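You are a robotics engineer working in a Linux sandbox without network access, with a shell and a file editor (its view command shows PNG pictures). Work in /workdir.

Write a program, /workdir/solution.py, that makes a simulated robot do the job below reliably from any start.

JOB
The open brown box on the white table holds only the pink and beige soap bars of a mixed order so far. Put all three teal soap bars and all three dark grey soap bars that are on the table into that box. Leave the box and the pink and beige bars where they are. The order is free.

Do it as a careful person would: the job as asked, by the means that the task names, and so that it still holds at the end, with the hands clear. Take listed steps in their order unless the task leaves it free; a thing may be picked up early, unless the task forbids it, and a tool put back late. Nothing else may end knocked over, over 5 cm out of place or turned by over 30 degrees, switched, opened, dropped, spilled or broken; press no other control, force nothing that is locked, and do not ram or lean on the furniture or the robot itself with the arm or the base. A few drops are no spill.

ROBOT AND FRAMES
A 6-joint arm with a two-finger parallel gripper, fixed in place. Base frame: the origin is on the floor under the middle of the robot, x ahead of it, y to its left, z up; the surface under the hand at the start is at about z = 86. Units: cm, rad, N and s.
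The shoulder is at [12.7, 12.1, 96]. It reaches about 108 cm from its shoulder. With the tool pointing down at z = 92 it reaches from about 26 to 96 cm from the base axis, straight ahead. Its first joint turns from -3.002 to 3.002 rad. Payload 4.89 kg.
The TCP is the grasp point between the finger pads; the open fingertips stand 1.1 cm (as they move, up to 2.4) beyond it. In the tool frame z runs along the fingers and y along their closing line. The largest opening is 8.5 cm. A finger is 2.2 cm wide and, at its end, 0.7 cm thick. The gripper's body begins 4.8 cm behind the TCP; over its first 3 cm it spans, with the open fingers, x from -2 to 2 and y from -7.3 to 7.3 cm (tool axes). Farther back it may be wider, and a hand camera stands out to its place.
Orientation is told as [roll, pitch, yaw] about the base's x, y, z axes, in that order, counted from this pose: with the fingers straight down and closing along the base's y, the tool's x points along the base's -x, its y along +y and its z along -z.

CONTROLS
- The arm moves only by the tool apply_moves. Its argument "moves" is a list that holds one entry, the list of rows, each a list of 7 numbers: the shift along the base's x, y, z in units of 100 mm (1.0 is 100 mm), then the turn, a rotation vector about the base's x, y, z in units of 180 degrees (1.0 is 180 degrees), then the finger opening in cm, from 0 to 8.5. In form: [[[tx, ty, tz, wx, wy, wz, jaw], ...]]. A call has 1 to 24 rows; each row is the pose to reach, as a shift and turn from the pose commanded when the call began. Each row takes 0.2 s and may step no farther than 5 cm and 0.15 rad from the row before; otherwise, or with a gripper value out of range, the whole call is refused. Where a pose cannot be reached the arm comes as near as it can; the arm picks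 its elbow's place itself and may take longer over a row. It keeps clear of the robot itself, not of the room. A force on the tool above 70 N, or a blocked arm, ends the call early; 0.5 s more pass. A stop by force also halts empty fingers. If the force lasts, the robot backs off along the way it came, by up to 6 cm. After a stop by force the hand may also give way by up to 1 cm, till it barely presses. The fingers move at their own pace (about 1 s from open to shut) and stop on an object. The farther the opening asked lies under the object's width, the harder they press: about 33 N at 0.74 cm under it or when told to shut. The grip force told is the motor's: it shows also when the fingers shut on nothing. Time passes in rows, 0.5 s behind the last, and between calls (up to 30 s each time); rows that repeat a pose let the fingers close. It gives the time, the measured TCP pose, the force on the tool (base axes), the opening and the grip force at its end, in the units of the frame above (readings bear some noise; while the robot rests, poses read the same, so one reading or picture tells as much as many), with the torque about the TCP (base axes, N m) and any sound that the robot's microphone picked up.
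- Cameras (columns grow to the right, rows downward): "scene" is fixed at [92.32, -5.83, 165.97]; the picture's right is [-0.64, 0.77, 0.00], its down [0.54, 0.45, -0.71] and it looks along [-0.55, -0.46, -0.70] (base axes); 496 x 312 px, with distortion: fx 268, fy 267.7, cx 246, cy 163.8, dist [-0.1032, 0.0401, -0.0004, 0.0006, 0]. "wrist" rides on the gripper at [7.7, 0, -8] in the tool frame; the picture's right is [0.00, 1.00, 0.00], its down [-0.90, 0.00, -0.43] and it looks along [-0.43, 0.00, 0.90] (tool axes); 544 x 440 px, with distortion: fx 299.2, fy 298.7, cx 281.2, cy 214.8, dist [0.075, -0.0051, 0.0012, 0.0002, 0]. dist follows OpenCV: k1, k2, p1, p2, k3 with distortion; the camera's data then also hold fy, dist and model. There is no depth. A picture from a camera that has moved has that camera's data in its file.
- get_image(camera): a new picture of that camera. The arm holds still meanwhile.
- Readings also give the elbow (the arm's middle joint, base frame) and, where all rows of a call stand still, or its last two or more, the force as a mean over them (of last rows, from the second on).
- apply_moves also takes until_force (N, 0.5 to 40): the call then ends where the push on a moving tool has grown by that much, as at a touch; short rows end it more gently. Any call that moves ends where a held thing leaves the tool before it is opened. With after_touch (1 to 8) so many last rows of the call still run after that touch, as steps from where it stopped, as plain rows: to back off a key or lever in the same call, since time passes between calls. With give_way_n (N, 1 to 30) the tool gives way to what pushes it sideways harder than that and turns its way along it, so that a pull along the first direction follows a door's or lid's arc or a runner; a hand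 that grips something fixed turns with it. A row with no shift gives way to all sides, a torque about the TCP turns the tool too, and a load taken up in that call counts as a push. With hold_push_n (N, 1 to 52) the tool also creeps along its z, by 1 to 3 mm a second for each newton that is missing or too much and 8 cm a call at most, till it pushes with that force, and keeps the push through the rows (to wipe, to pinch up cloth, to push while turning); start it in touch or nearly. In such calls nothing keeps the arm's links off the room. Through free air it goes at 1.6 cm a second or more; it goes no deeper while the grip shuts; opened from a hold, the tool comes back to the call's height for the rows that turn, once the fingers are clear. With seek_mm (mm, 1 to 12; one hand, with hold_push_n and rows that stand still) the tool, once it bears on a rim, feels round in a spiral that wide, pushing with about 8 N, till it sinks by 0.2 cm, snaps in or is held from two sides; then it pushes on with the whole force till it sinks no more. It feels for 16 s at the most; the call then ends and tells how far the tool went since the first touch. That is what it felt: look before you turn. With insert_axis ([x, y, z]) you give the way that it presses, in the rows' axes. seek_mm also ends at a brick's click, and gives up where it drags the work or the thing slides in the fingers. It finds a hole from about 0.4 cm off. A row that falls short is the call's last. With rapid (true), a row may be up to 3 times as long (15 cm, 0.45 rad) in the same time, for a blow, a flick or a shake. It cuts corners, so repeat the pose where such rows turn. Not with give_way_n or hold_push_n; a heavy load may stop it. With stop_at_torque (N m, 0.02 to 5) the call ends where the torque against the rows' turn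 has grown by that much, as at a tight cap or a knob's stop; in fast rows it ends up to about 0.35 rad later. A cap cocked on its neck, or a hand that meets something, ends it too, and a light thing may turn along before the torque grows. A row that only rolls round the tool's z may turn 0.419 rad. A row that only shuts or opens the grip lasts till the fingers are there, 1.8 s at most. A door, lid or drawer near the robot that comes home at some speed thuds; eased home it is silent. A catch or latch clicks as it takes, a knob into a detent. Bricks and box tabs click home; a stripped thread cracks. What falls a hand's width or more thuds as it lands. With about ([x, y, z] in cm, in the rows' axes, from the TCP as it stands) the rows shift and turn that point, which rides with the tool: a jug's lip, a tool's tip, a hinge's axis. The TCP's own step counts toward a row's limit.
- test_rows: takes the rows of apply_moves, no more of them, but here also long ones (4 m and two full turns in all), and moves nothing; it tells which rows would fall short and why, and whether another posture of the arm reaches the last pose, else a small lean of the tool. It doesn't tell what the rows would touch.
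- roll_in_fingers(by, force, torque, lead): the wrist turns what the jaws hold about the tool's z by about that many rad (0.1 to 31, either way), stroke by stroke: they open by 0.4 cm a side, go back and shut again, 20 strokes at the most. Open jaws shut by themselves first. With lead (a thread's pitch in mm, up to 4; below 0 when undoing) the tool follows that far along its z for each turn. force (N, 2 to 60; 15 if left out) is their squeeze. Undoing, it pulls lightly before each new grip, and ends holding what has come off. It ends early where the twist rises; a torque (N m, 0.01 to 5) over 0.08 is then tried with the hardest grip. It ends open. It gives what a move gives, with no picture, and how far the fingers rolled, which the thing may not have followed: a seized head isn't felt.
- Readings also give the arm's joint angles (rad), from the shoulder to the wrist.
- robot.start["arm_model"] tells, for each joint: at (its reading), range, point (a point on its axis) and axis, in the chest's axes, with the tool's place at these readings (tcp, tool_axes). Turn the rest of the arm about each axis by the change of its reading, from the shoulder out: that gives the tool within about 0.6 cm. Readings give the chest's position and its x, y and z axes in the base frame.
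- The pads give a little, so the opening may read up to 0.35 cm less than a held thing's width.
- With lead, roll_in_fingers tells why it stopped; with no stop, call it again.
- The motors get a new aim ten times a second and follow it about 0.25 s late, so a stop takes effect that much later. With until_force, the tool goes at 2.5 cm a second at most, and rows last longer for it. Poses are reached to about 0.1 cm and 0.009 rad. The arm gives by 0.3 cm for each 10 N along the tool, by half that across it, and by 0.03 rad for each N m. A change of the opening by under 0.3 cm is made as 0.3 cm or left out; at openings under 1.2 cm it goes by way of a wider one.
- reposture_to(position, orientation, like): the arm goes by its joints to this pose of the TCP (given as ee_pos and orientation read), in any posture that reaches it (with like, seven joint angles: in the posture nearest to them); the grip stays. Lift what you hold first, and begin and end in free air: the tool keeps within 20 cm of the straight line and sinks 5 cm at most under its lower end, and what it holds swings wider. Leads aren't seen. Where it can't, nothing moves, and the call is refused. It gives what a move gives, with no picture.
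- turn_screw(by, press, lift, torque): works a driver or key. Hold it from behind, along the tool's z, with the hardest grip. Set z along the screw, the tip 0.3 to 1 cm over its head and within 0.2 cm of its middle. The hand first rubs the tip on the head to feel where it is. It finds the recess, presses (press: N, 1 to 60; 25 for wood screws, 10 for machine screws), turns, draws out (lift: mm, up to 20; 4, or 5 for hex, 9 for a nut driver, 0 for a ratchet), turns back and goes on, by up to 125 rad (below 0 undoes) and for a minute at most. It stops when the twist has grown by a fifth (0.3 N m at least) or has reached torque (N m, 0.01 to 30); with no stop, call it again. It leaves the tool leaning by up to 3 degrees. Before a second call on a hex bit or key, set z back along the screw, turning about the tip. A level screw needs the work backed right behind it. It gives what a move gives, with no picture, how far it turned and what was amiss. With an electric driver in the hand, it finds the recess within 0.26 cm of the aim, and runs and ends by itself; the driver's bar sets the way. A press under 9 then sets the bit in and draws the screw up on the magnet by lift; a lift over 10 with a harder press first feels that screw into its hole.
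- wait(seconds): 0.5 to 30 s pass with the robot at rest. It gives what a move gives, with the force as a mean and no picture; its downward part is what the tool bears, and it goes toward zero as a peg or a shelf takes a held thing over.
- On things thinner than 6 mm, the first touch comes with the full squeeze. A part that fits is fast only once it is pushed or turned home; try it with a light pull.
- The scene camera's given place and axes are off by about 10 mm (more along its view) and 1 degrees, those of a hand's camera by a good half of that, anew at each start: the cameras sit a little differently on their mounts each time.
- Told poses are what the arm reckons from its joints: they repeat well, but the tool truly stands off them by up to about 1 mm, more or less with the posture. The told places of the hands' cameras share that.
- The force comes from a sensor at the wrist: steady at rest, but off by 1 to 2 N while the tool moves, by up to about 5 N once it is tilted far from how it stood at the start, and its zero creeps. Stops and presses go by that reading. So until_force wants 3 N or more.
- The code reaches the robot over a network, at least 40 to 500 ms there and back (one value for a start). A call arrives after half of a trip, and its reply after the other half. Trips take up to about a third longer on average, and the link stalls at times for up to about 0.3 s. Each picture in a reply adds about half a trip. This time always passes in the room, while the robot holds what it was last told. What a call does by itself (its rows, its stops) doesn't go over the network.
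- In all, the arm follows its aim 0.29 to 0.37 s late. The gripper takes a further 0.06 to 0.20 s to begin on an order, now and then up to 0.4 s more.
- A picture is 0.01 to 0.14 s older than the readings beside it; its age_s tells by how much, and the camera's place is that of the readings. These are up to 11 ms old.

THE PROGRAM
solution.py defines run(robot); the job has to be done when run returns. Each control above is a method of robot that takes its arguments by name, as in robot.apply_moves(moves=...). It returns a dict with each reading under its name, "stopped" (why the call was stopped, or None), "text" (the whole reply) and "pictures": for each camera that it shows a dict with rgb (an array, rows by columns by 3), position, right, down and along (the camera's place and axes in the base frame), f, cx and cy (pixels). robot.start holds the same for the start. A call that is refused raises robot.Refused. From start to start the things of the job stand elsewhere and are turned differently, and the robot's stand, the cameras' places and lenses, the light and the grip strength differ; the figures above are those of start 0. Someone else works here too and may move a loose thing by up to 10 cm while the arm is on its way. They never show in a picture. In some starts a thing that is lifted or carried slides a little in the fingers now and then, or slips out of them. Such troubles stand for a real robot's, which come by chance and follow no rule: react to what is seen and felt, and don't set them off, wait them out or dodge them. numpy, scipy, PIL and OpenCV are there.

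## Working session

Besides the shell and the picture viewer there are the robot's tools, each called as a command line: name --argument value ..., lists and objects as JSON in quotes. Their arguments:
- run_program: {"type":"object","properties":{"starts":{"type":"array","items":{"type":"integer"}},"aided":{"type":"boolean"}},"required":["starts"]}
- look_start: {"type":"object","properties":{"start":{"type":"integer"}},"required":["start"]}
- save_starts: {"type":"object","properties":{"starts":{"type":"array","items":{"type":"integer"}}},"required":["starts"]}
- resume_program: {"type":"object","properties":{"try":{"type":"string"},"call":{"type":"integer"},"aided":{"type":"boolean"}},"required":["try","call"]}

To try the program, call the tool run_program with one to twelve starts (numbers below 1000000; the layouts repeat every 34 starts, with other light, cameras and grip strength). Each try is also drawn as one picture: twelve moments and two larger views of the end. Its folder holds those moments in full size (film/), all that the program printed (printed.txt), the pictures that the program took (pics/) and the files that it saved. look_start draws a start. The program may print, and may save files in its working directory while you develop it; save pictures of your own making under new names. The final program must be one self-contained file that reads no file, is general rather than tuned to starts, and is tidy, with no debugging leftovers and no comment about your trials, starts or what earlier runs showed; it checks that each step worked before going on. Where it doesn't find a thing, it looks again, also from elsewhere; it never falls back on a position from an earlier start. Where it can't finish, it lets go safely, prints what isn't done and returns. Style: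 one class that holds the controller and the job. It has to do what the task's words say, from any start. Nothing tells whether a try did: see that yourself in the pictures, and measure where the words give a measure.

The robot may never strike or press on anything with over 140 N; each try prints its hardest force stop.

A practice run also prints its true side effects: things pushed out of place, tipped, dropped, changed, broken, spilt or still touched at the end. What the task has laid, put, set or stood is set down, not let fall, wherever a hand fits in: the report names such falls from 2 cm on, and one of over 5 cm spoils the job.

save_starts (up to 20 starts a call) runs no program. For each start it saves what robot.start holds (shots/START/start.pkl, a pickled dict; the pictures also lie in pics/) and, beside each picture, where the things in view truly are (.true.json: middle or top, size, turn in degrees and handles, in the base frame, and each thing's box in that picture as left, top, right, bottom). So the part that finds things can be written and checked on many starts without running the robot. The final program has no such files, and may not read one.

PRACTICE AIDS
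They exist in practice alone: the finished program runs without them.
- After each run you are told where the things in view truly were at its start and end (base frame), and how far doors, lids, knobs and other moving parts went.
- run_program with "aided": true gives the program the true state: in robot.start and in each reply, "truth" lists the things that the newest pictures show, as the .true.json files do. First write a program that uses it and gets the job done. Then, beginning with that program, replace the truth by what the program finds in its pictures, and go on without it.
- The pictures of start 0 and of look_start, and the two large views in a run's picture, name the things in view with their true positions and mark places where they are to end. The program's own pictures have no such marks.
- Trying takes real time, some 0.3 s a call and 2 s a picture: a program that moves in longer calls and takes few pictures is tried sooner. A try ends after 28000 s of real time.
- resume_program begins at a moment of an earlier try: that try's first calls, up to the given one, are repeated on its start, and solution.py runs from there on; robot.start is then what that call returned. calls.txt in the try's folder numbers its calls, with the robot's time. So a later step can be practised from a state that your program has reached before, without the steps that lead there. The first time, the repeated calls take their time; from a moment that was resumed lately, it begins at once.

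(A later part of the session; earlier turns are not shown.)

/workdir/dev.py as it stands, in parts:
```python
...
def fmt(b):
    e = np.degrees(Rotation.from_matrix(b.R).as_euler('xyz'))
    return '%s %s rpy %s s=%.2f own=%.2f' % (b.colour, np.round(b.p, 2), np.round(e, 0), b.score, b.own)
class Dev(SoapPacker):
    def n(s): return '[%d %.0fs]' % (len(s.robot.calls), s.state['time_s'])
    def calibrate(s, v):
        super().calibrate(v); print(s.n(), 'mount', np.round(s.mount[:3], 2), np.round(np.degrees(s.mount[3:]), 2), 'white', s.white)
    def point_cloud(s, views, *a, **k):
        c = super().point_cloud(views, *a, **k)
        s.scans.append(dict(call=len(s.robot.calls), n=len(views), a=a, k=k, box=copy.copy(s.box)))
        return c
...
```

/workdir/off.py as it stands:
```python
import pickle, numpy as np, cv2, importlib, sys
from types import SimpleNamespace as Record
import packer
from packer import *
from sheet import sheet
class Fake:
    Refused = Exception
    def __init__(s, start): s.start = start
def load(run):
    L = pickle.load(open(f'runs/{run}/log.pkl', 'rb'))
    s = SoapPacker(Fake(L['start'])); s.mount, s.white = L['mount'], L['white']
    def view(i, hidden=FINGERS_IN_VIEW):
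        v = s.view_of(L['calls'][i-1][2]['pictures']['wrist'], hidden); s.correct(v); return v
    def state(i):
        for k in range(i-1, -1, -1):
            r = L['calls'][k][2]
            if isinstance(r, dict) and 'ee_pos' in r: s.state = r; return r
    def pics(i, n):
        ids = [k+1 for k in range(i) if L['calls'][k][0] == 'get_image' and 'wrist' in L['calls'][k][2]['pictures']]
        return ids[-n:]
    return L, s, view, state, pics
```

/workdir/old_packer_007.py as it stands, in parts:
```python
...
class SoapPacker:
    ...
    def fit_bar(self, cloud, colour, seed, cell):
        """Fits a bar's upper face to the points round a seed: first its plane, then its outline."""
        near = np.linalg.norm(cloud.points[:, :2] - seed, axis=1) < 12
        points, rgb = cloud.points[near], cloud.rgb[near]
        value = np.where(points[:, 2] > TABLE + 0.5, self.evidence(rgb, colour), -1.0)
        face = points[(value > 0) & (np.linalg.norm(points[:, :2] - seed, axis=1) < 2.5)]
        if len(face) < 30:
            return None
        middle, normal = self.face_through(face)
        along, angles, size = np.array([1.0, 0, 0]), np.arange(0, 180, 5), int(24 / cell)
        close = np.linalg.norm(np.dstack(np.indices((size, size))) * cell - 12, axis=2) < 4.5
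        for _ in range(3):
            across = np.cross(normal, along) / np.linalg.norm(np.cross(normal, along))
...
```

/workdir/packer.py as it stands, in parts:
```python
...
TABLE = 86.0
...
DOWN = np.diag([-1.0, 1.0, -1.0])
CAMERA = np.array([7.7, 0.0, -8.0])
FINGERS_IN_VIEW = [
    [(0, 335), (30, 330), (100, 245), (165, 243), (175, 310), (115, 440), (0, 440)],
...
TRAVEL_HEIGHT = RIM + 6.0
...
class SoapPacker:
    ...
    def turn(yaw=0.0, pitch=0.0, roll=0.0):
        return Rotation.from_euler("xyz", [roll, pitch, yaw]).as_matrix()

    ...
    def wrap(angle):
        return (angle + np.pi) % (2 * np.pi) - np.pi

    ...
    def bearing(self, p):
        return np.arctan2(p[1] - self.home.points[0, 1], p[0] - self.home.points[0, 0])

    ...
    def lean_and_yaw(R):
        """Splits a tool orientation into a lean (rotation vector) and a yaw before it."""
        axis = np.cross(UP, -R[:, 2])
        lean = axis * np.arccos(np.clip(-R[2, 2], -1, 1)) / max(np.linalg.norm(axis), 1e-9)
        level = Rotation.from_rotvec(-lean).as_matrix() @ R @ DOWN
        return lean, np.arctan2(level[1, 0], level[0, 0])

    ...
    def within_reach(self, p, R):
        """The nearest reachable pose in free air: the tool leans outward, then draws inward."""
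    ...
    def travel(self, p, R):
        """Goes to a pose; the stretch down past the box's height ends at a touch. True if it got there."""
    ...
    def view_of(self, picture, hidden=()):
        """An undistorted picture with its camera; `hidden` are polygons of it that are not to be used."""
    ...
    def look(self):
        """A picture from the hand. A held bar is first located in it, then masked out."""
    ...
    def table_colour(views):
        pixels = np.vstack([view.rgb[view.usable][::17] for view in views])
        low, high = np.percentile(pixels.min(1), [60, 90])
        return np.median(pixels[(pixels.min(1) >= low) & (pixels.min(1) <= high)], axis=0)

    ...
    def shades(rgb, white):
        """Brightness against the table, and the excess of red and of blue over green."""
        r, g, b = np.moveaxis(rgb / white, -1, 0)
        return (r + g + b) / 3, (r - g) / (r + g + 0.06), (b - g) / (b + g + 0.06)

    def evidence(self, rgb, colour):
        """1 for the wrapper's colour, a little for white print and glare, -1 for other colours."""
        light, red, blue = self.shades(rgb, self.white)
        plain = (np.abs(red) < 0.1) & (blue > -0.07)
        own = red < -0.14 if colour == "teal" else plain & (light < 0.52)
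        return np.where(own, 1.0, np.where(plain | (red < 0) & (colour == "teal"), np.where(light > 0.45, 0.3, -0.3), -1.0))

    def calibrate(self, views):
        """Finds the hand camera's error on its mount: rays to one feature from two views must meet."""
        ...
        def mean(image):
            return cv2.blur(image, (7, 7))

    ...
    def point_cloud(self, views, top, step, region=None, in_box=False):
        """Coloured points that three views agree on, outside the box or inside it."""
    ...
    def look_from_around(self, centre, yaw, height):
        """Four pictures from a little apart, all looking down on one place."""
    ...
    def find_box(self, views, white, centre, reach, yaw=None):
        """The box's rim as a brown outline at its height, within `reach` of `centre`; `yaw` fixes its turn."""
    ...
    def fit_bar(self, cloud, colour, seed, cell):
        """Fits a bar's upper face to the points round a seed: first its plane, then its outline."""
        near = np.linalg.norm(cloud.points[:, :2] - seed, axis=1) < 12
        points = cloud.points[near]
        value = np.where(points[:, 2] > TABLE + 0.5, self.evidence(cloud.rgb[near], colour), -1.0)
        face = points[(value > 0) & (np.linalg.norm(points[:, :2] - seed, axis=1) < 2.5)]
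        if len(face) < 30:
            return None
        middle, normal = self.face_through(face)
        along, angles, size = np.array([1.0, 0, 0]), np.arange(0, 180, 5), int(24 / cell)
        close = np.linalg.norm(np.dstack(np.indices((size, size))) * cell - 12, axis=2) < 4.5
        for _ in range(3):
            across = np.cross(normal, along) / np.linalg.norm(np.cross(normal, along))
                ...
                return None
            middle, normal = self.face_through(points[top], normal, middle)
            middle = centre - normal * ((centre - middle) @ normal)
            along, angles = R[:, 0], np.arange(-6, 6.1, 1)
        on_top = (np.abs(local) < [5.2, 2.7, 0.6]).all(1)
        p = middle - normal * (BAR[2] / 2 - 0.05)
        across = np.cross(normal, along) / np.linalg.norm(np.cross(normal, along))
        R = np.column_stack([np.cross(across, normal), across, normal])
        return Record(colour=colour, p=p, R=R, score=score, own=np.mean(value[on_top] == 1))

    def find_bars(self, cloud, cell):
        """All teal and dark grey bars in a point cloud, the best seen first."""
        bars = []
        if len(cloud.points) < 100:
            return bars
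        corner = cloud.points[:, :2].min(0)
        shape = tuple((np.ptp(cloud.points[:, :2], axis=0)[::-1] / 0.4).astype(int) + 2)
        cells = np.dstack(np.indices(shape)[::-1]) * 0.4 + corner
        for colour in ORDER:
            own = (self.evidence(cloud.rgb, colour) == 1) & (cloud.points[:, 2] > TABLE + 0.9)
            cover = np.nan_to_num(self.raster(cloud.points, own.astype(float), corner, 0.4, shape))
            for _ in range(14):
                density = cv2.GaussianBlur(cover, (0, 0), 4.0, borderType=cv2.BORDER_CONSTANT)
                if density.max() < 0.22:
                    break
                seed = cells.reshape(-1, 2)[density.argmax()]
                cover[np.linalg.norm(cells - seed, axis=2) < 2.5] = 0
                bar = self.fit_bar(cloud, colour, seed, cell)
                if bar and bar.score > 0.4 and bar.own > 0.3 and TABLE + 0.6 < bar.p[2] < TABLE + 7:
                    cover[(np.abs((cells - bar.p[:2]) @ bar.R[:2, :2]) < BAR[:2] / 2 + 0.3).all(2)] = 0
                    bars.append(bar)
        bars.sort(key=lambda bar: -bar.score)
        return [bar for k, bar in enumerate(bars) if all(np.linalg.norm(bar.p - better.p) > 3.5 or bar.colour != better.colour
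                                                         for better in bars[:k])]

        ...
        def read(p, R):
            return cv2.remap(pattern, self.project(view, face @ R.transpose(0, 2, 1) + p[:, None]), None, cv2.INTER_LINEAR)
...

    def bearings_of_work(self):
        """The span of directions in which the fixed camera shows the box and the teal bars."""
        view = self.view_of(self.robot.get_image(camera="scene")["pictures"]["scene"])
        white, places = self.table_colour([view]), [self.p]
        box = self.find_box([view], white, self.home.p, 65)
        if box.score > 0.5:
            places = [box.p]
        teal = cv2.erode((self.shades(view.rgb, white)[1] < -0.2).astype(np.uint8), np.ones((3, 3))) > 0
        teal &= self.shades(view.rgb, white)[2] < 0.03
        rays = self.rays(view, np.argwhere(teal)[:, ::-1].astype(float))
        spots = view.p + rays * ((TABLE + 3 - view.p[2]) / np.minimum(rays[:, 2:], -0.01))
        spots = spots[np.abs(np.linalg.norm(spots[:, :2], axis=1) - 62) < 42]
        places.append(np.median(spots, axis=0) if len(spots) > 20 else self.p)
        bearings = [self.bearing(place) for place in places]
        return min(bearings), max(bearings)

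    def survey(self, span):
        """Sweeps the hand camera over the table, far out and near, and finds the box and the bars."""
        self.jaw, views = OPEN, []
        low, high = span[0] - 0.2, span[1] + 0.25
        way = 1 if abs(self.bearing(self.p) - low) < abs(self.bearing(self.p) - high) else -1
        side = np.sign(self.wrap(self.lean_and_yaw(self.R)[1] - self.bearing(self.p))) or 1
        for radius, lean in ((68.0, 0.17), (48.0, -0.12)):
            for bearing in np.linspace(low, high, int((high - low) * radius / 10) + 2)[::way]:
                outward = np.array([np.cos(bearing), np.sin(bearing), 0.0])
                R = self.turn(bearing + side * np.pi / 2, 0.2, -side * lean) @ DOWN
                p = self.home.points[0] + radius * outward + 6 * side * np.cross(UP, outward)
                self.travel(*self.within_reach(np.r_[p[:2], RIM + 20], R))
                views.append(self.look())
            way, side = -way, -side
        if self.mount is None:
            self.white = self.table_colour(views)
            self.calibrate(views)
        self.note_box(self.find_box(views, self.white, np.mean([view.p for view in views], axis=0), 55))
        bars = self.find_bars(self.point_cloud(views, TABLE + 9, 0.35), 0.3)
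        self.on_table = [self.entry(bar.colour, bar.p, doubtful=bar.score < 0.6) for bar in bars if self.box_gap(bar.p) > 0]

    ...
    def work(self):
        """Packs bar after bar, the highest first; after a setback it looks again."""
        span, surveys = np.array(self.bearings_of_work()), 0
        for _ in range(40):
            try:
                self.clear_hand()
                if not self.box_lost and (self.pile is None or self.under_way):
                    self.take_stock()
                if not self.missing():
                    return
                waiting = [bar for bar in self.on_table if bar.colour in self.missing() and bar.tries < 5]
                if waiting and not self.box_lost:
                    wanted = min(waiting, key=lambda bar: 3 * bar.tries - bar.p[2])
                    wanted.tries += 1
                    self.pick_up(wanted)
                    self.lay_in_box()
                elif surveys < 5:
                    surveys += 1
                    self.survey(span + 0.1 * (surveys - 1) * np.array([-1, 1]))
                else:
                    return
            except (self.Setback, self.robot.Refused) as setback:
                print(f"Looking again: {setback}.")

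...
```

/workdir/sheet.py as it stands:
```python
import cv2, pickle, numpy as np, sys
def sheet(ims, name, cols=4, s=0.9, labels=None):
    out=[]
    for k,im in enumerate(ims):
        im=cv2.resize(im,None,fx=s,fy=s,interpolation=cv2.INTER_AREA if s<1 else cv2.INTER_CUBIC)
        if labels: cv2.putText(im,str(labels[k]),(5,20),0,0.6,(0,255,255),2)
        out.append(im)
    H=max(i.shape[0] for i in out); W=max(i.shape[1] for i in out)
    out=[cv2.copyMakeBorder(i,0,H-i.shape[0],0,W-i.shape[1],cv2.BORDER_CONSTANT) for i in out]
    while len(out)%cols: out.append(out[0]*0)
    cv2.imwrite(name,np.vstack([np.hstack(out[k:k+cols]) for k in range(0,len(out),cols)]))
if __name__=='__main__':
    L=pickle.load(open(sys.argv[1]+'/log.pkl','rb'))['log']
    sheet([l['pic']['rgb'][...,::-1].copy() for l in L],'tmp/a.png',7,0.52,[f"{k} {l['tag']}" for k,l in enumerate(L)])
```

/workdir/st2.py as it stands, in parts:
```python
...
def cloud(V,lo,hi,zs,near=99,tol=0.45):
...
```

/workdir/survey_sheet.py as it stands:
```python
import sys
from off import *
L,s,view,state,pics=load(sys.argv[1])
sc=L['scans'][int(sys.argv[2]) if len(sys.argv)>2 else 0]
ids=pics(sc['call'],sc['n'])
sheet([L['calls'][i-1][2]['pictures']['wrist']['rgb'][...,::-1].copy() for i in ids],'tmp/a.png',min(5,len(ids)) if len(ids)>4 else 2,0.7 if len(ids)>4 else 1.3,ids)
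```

View /workdir/tmp/b.png

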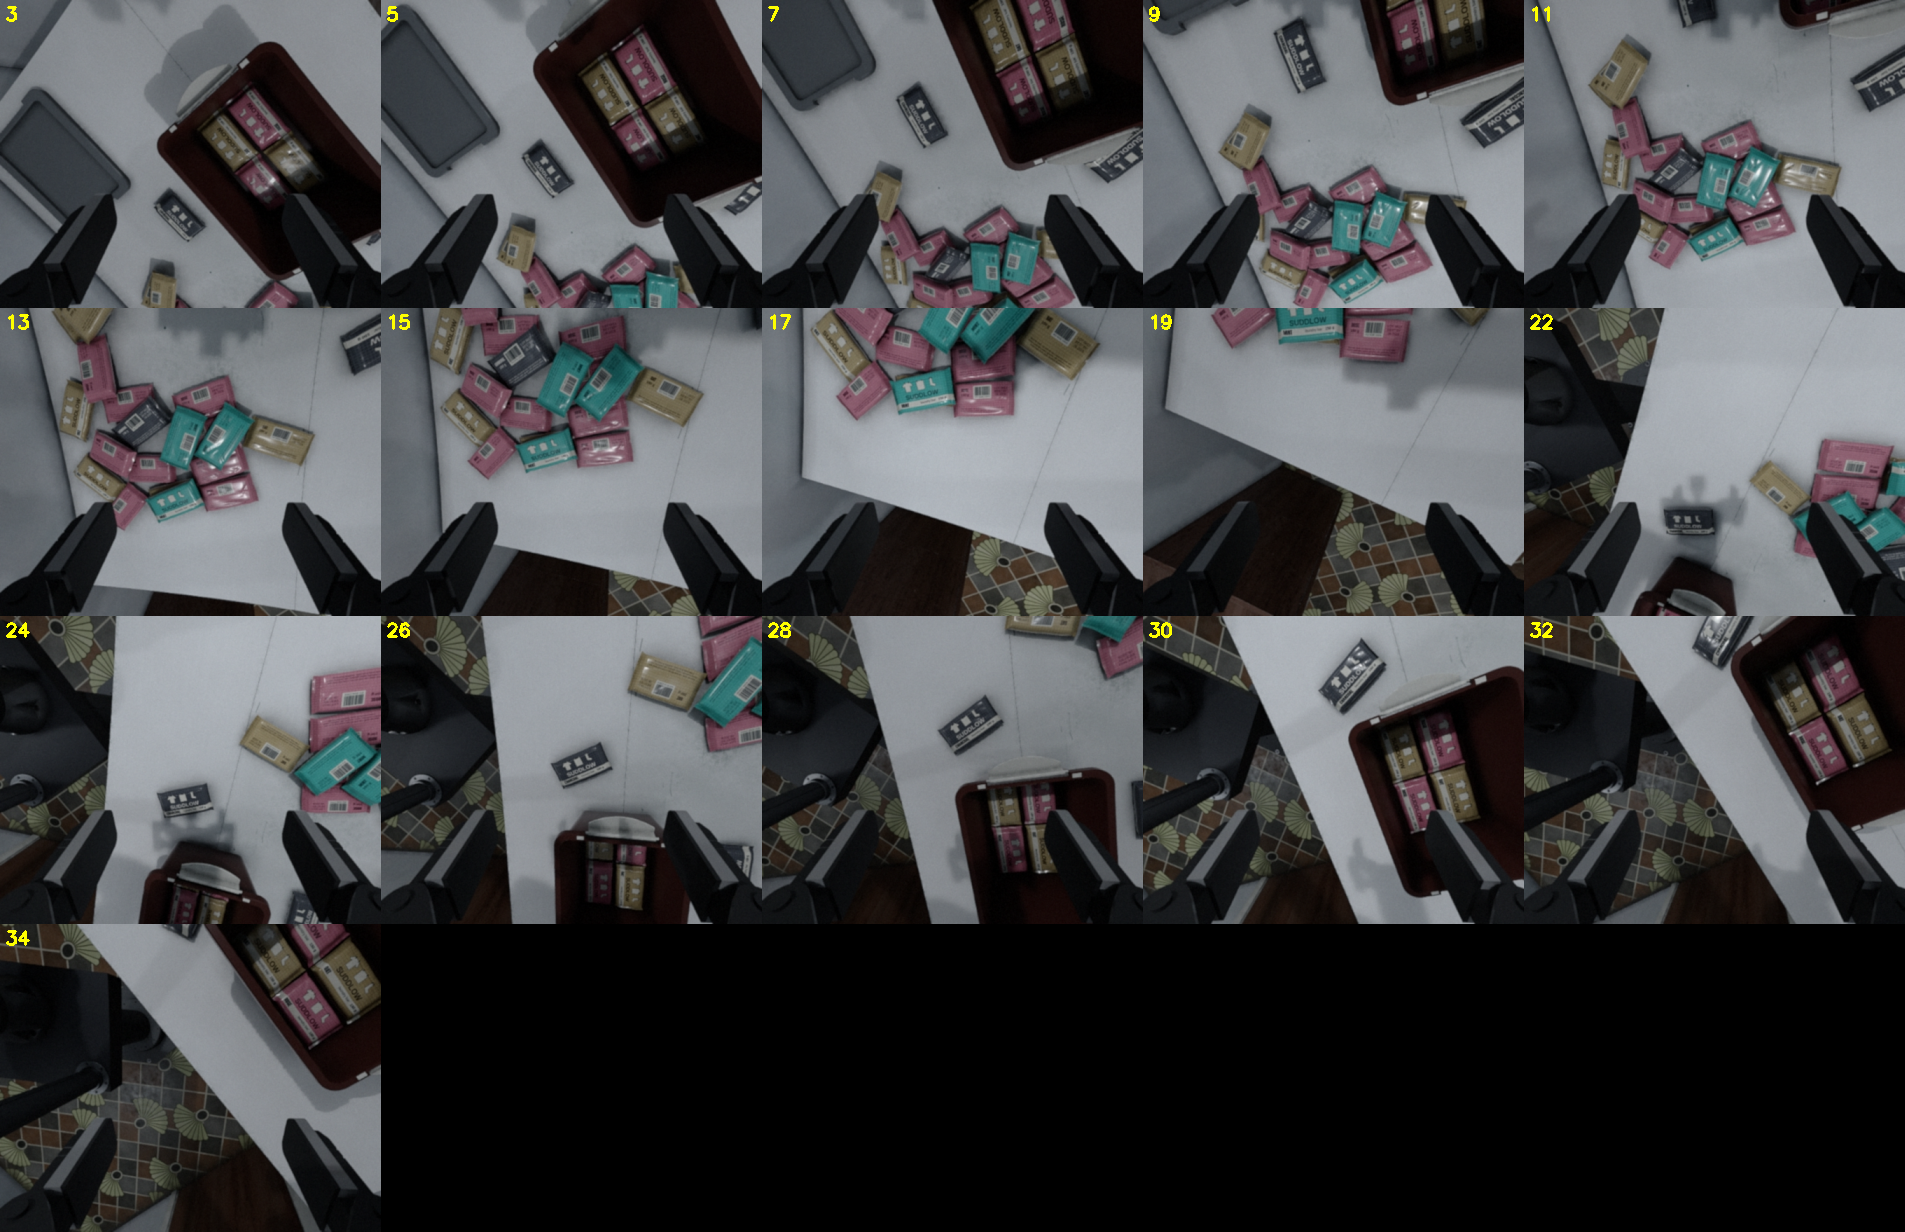

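View /workdir/tmp/a.png

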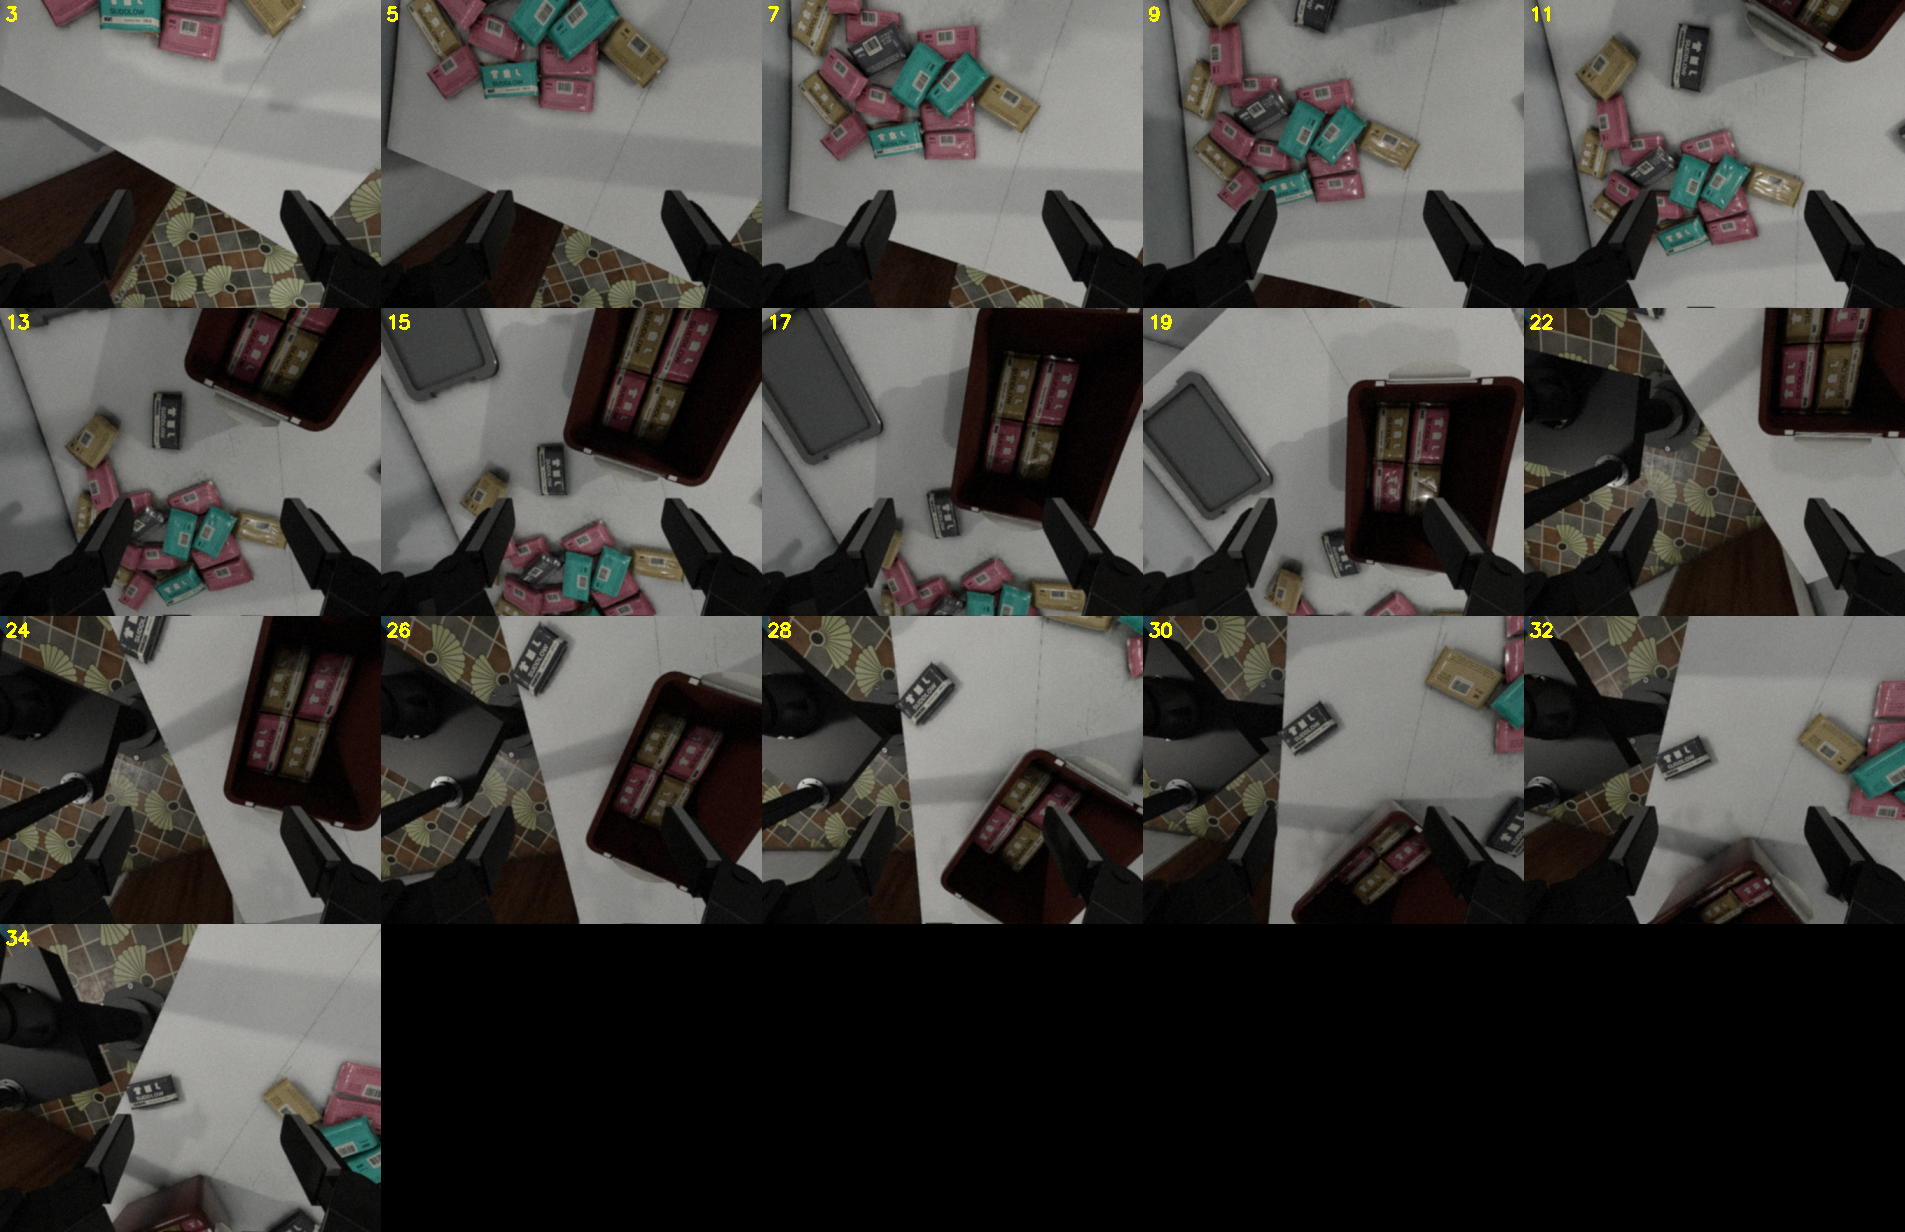

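```bash
cd /workdir && sed -n 40,85p runs/008_start19/printed.txt | cut -c1-170; echo; grep -n "bar dark\|Looking" runs/008_start8/printed.txt | cut -c1-120
```

```text
[108 224s] LAY [-4.33 -2.12 90.48] [-0.   -0.05 -1.37] gap 1.02 cost 2.37
   [112] t=238.1 [24.07, -60.16, 90.31] [-0.4, -0.5, 1.4] 6.09 ['stopped in row 12: touch']
[122 251s] box 4 [ 28.02 -57.29] 11.5 score 1.37
[122 251s] growth 82.0
[130 263s]   bar dark grey [ 76.74 -56.89  87.96] rpy [ 18.  -8. 167.] s=0.87 own=0.80
[130 263s]   bar teal [ 72.48 -48.87  88.4 ] rpy [ 4.  0. 22.] s=0.76 own=0.78
[131 263s] GRASP dark grey [ 77.2 -56.7  89.4] in bar [-0.22  0.15  1.49] rpy [0.21 0.   2.94] open 8.40 bite 0.55 cost 0.88 gap 26.0  2.0s
[134 278s] match  [ 0.4   0.1  -0.08  0.    0.    0.  ] 0.67
[136 283s] match  [-0.05  0.05  0.22  0.    0.    0.01] 0.74
[138 290s] LAY [ 4.2   0.59 92.4 ] [ 0.    0.15 -1.37] gap 1.34 cost 4.00
[140 295s] match hand [-0.17  0.1  -0.04  0.   -0.02 -0.01] 0.67
[140 295s] box 1 [ 27.52 -57.29] 11.5 score 0.60
[140 295s] box 1 [ 27.42 -57.29] 11.5 score 0.60
[140 295s] LAY [ 4.09  0.39 92.45] [ 0.    0.17 -1.36] gap 1.41 cost 4.00
   [144] t=307.3 [32.0, -56.1, 92.79] [-0.6, 0.4, -0.4] 6.15 ['stopped in row 9:  touch']
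[154 321s] box 4 [ 27.92 -57.19] 10.5 score 1.35
[154 321s] growth 97.9
Looking again: a dark grey bar is not where it was.
[170 346s]   bar teal [ 72.58 -48.71  88.61] rpy [ 0.  0. 20.] s=1.04 own=0.82
[171 346s] GRASP teal [ 72.6 -48.7  89.7] in bar [0.   0.   1.05] rpy [0.01 0.   0.35] open 8.40 bite 0.85 cost 0.12 gap 18.8  2.0s
[175 365s] match  [0.   0.25 0.15 0.   0.   0.  ] 0.63
[177 370s] match  [ 0.13  0.   -0.11  0.    0.    0.  ] 0.74
[179 376s] LAY [-4.2  -0.93 92.48] [ 0.    0.   -1.39] gap 1.35 cost 4.23
[181 381s] match hand [-0.28  0.05  0.    0.    0.    0.01] 0.73
[181 381s] box 1 [ 27.52 -57.29] 11.5 score 0.44
[181 381s] box 1 [ 27.42 -57.29] 12.0 score 0.44
[181 381s] LAY [-4.25 -1.2  92.48] [-0.    0.   -1.39] gap 1.31 cost 4.23
   [185] t=394.3 [23.96, -59.13, 92.37] [-0.2, -0.1, 1.1] 6.12 ['stopped in row 12: touch']
[195 407s] box 4 [ 27.92 -57.29] 11.0 score 1.35
[195 407s] growth 105.4
[232 458s] box 18 [ 27.88 -57.27] 12.0 score 1.53
[232 458s]   bar dark grey [ 32.55 -25.08  86.67] rpy [  2.  -0. 175.] s=0.74 own=0.47
[240 480s]   bar dark grey [ 32.64 -25.    86.64] rpy [ -1.   0. 179.] s=0.84 own=0.55
[241 480s] GRASP dark grey [ 32.6 -25.   88.1] in bar [-0.   0.   1.5] rpy [ 0.01 -0.   -0.02] open 8.40 bite 0.40 cost 1.40 gap 12.5  2.0s
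[244 494s] match  [-0.12 -0.08  0.    0.    0.    0.  ] 0.77
[246 499s] match  [-0.05  0.   -0.04  0.    0.    0.01] 0.86
[248 505s] LAY [-4.2   0.18 94.74] [ 0.   -0.   -1.36] gap 1.58 cost 6.15
[250 509s] match hand [-0.25  0.05  0.04  0.    0.04  0.03] 0.87
[250 509s] box 1 [ 27.38 -57.27] 12.0 score 0.48
[250 509s] box 1 [ 27.38 -57.27] 12.0 score 0.48
[250 509s] LAY [-4.25 -0.01 94.7 ] [ 0.   -0.04 -1.39] gap 1.48 cost 6.15
   [253] t=520.3 [23.77, -58.18, 94.7] [-0.4, -1.0, 1.5] 6.09 ['stopped in row 11: touch']
[263 533s] box 4 [ 27.68 -57.27] 10.5 score 1.34
[263 533s] growth 104.8
   [264] t=539.8 [2.54, -67.51, 119.2] [0.4, -0.2, -0.5] 8.53 ["out of reach, approached as far as the arm can: row 17 (row 17: the arm would meet the robot's body; short
[304 588s] box 20 [ 27.75 -57.25] 12.0 score 1.56

7:[34 34s]   bar dark grey [ 69.17 -49.57  88.63] rpy [ 20.  -8. 167.] s=0.85 own=0.71
8:[34 34s]   bar dark grey [ 44.38 -63.59  87.05] rpy [ 0.  0. 20.] s=0.84 own=0.62
9:[34 34s]   bar dark grey [ 23.86 -19.28  87.  ] rpy [ -1.  -0. 157.] s=0.83 own=0.60
10:[34 34s]   bar dark grey [ -7.06 -17.14  92.07] rpy [-43. -85. 144.] s=0.47 own=1.00
14:[51 72s]   bar dark grey [ 69.7  -49.43  88.49] rpy [ 20.  -7. 161.] s=0.83 own=0.78
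20:Looking again: the bar has slipped out of the fingers.
37:[108 180s]   bar dark grey [ 69.57 -48.95  88.41] rpy [ 20.  -4. 155.] s=0.57 own=0.70
50:[144 241s]   bar dark grey [ 69.45 -49.54  88.58] rpy [ 19.  -9. 167.] s=0.88 own=0.82
74:[207 361s]   bar dark grey [ 44.45 -63.73  87.07] rpy [ 1.  0. 15.] s=0.90 own=0.69
86:[238 417s]   bar dark grey [ 24.36 -19.41  87.03] rpy [  0.  -0. 153.] s=0.88 own=0.65
89:Looking again: a dark grey bar has been moved.
93:Looking again: a dark grey bar is not where it was.
94:[259 452s]   bar dark grey [ 25.61 -25.01  87.07] rpy [ -0.  -0. 150.] s=0.87 own=0.66
95:[267 461s]   bar dark grey [ 25.6  -25.16  87.03] rpy [ -0.   0. 152.] s=0.85 own=0.67
100:Looking again: the bar has slipped out of the fingers.
103:[292 503s]   bar dark grey [ 24.96 -24.88  87.05] rpy [ -0.   0. 155.] s=0.87 own=0.66
108:Looking again: the bar has slipped out of the fingers.
111:[319 546s]   bar dark grey [ 24.86 -24.49  87.03] rpy [ -0.  -0. 155.] s=0.87 own=0.65
```

```bash
cd /workdir && cat > t5.py <<'EOF'
from off import *
L,s,view,state,pics=load(sys.argv[1])
call=int(sys.argv[2])
sc=[x for x in L['scans'] if x['call']>=call][0]
s.box=sc['box']; vs=[view(i) for i in pics(sc['call'],sc['n'])]
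c=s.point_cloud(vs,*sc['a'],**sc['k'])
ims=[]
for v in vs[:4]:
    ims.append(v.rgb[...,::-1].astype(np.uint8).copy())
for v in vs[:4]:
    h=np.nan_to_num(v.heights); ims.append(cv2.applyColorMap(np.clip((h-85)*36,0,255).astype(np.uint8),cv2.COLORMAP_TURBO))
for v in vs[:4]:
    e=s.evidence(cv2.GaussianBlur(v.rgb,(0,0),0.7),'dark grey'); ims.append(np.dstack([((e+1)*127).astype(np.uint8)]*3))
sheet(ims,'tmp/a.png',4,0.85)
f=s.fit_bar
def fb(cloud,colour,seed,cell):
    b=f(cloud,colour,seed,cell); print(colour,np.round(seed,1), None if b is None else (np.round(b.p,2),np.round(np.degrees(Rotation.from_matrix(b.R).as_euler('xyz'))),round(b.score,2),round(b.own,2))); return b
s.fit_bar=fb
s.find_bars(c,0.15)
EOF
python3 t5.py 008_start19 160
```

```text
dark grey [ 51.4 -67. ] (array([ 53.56, -65.46,  86.48]), array([ 1., -0., 32.]), 0.87, np.float64(0.63))
dark grey [ 55.4 -64.2] (array([ 53.63, -65.49,  86.48]), array([ 1., -0., 32.]), 0.87, np.float64(0.64))
```

View /workdir/tmp/a.png

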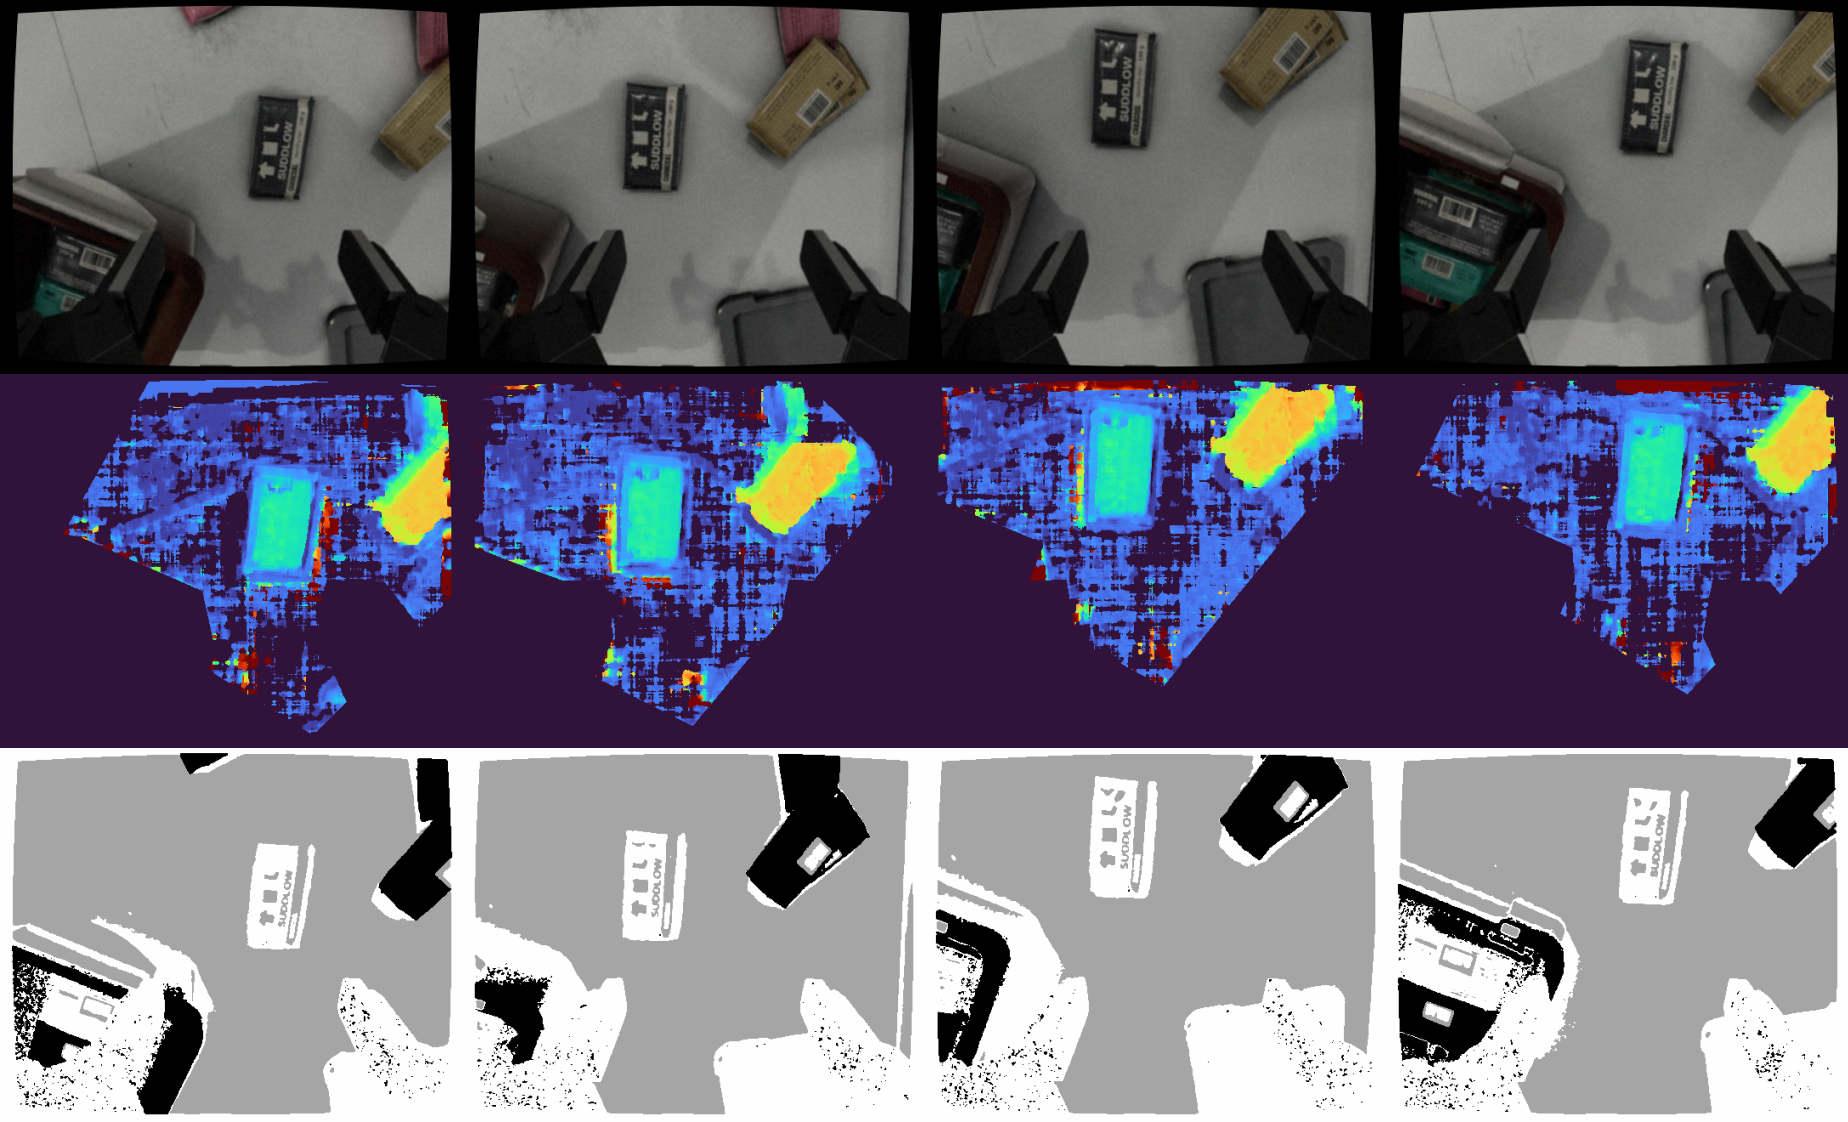

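```bash
cd /workdir && python3 - <<'EOF'
s=open('packer.py').read()
def rep(old,new,cnt=1):
    global s
    assert s.count(old)>=1, old
    s=s.replace(old,new)
def between(a,b,new):
    global s
    i=s.index(a); j=s.index(b,i) if b else len(s)
    s=s[:i]+new+s[j:]
rep("CAMERA = np.array([7.7, 0.0, -8.0])\n","CAMERA, CAMERA_AXIS = np.array([7.7, 0.0, -8.0]), np.array([-0.43, 0.0, 0.9])\n")
between("    def bearings_of_work(self):","    def survey(self, span):",'''    def middle_of_teal(self, views, white, otherwise):
        """Roughly where the teal bars lie, from their colour alone."""
        spots = []
        for view in views:
            _, red, blue = self.shades(view.rgb, white)
            teal = cv2.erode(((red < -0.2) & (blue < 0.03) & view.usable).astype(np.uint8), np.ones((3, 3)))
            rays = self.rays(view, np.argwhere(teal)[:, ::-1].astype(float))
            spots.append(view.p + rays * ((TABLE + 3 - view.p[2]) / np.minimum(rays[:, 2:], -0.01)))
        spots = np.vstack(spots)
        spots = spots[np.abs(np.linalg.norm(spots[:, :2], axis=1) - 62) < 42]
        return np.median(spots, axis=0) if len(spots) > 20 else otherwise

    def bearings_of_work(self):
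        """The span of directions in which the fixed camera shows the box and the teal bars."""
        view = self.view_of(self.robot.get_image(camera="scene")["pictures"]["scene"])
        white = self.table_colour([view])
        box = self.find_box([view], white, self.home.p, 65)
        places = box.p if box.score > 0.5 else self.p, self.middle_of_teal([view], white, self.p)
        return np.sort([self.bearing(place) for place in places])

    def camera_side(self):
        """1 or -1: to which side of the arm the hand is turned just now."""
        return np.sign(self.wrap(self.lean_and_yaw(self.R)[1] - self.bearing(self.p))) or 1

    def look_aslant(self, centre):
        """Pictures of one place with the hand tilted in many ways, as the calibration needs them."""
        views, side = [], self.camera_side()
        for pitch, lean in ((-0.35, 0.0), (-0.2, 0.3), (0.1, 0.6), (0.55, 0.6), (0.85, 0.3), (0.85, -0.05), (0.3, 0.1)):
            R = self.turn(self.bearing(centre) + side * np.pi / 2, pitch, -side * lean) @ DOWN
            p, axis = centre - R @ CAMERA, R @ CAMERA_AXIS
            self.travel(*self.within_reach(p + axis * (TRAVEL_HEIGHT - p[2]) / axis[2], R))
            views.append(self.look())
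        return views

''')
rep('''        side = np.sign(self.wrap(self.lean_and_yaw(self.R)[1] - self.bearing(self.p))) or 1
        for radius''','''        side = self.camera_side()
        for radius''')
rep('''            side = np.sign(self.wrap(self.lean_and_yaw(self.R)[1] - self.bearing(self.p))) or 1
            views = self.look_from_around(spot, self.bearing(centre) + side * np.pi / 2, TRAVEL_HEIGHT)''','''            views = self.look_from_around(spot, self.bearing(centre) + self.camera_side() * np.pi / 2, TRAVEL_HEIGHT)''')
rep('''            self.calibrate(views)
''','''            middle = np.r_[np.mean([view.p for view in views], axis=0)[:2], TABLE]
            self.calibrate(views + self.look_aslant(self.middle_of_teal(views, self.white, middle)))
''')
rep("span, surveys = np.array(self.bearings_of_work()), 0","span, surveys = self.bearings_of_work(), 0")
rep("TABLE + 0.6 < bar.p[2] < TABLE + 7","TABLE + 0.3 < bar.p[2] < TABLE + 7")
rep('''        points = cloud.points[near]
        value = np.where(points[:, 2] > TABLE + 0.5, self.evidence(cloud.rgb[near], colour), -1.0)''','''        points, rgb = cloud.points[near], cloud.rgb[near]
        value = np.where(points[:, 2] > TABLE + 0.5, self.evidence(rgb, colour), -1.0)''')
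rep('''        return Record(colour=colour, p=p, R=R, score=score, own=np.mean(value[on_top] == 1))
''','''        dim, bright = np.percentile(rgb[top].mean(1), [25, 95]) + 5
        return Record(colour=colour, p=p, R=R, score=score, own=np.mean(value[on_top] == 1), contrast=bright / dim)
''')
open('packer.py','w').write(s)
d=open('dev.py').read()
d=d.replace("s=%.2f own=%.2f' % (b.colour, np.round(b.p, 2), np.round(e, 0), b.score, b.own)","s=%.2f own=%.2f con=%.2f' % (b.colour, np.round(b.p, 2), np.round(e, 0), b.score, b.own, b.contrast)")
d=d.replace("s.scans.append(dict(call=len(s.robot.calls), n=len(views),","s.scans.append(dict(call=len(s.robot.calls), n=len(views), ids=[v.id for v in views],")
d=d.replace("    def calibrate(s, v):","    def look(s):\n        v = super().look(); v.id = len(s.robot.calls); return v\n    def calibrate(s, v):")
open('dev.py','w').write(d)
open('only_survey.py','w').write('''
def _work(s):
    s.survey(s.bearings_of_work())
Dev.work = _work
''')
EOF
sed -i 's/vs=\[view(i) for i in pics(sc\[.call.\],sc\[.n.\])\]/vs=[view(i) for i in sc.get("ids") or pics(sc["call"],sc["n"])]/' t5.py; sed -i 's/^ids=pics/ids=sc.get("ids") or pics/' survey_sheet.py
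cat packer.py dev.py only_survey.py > solution.py
```

```text
(no output)
```

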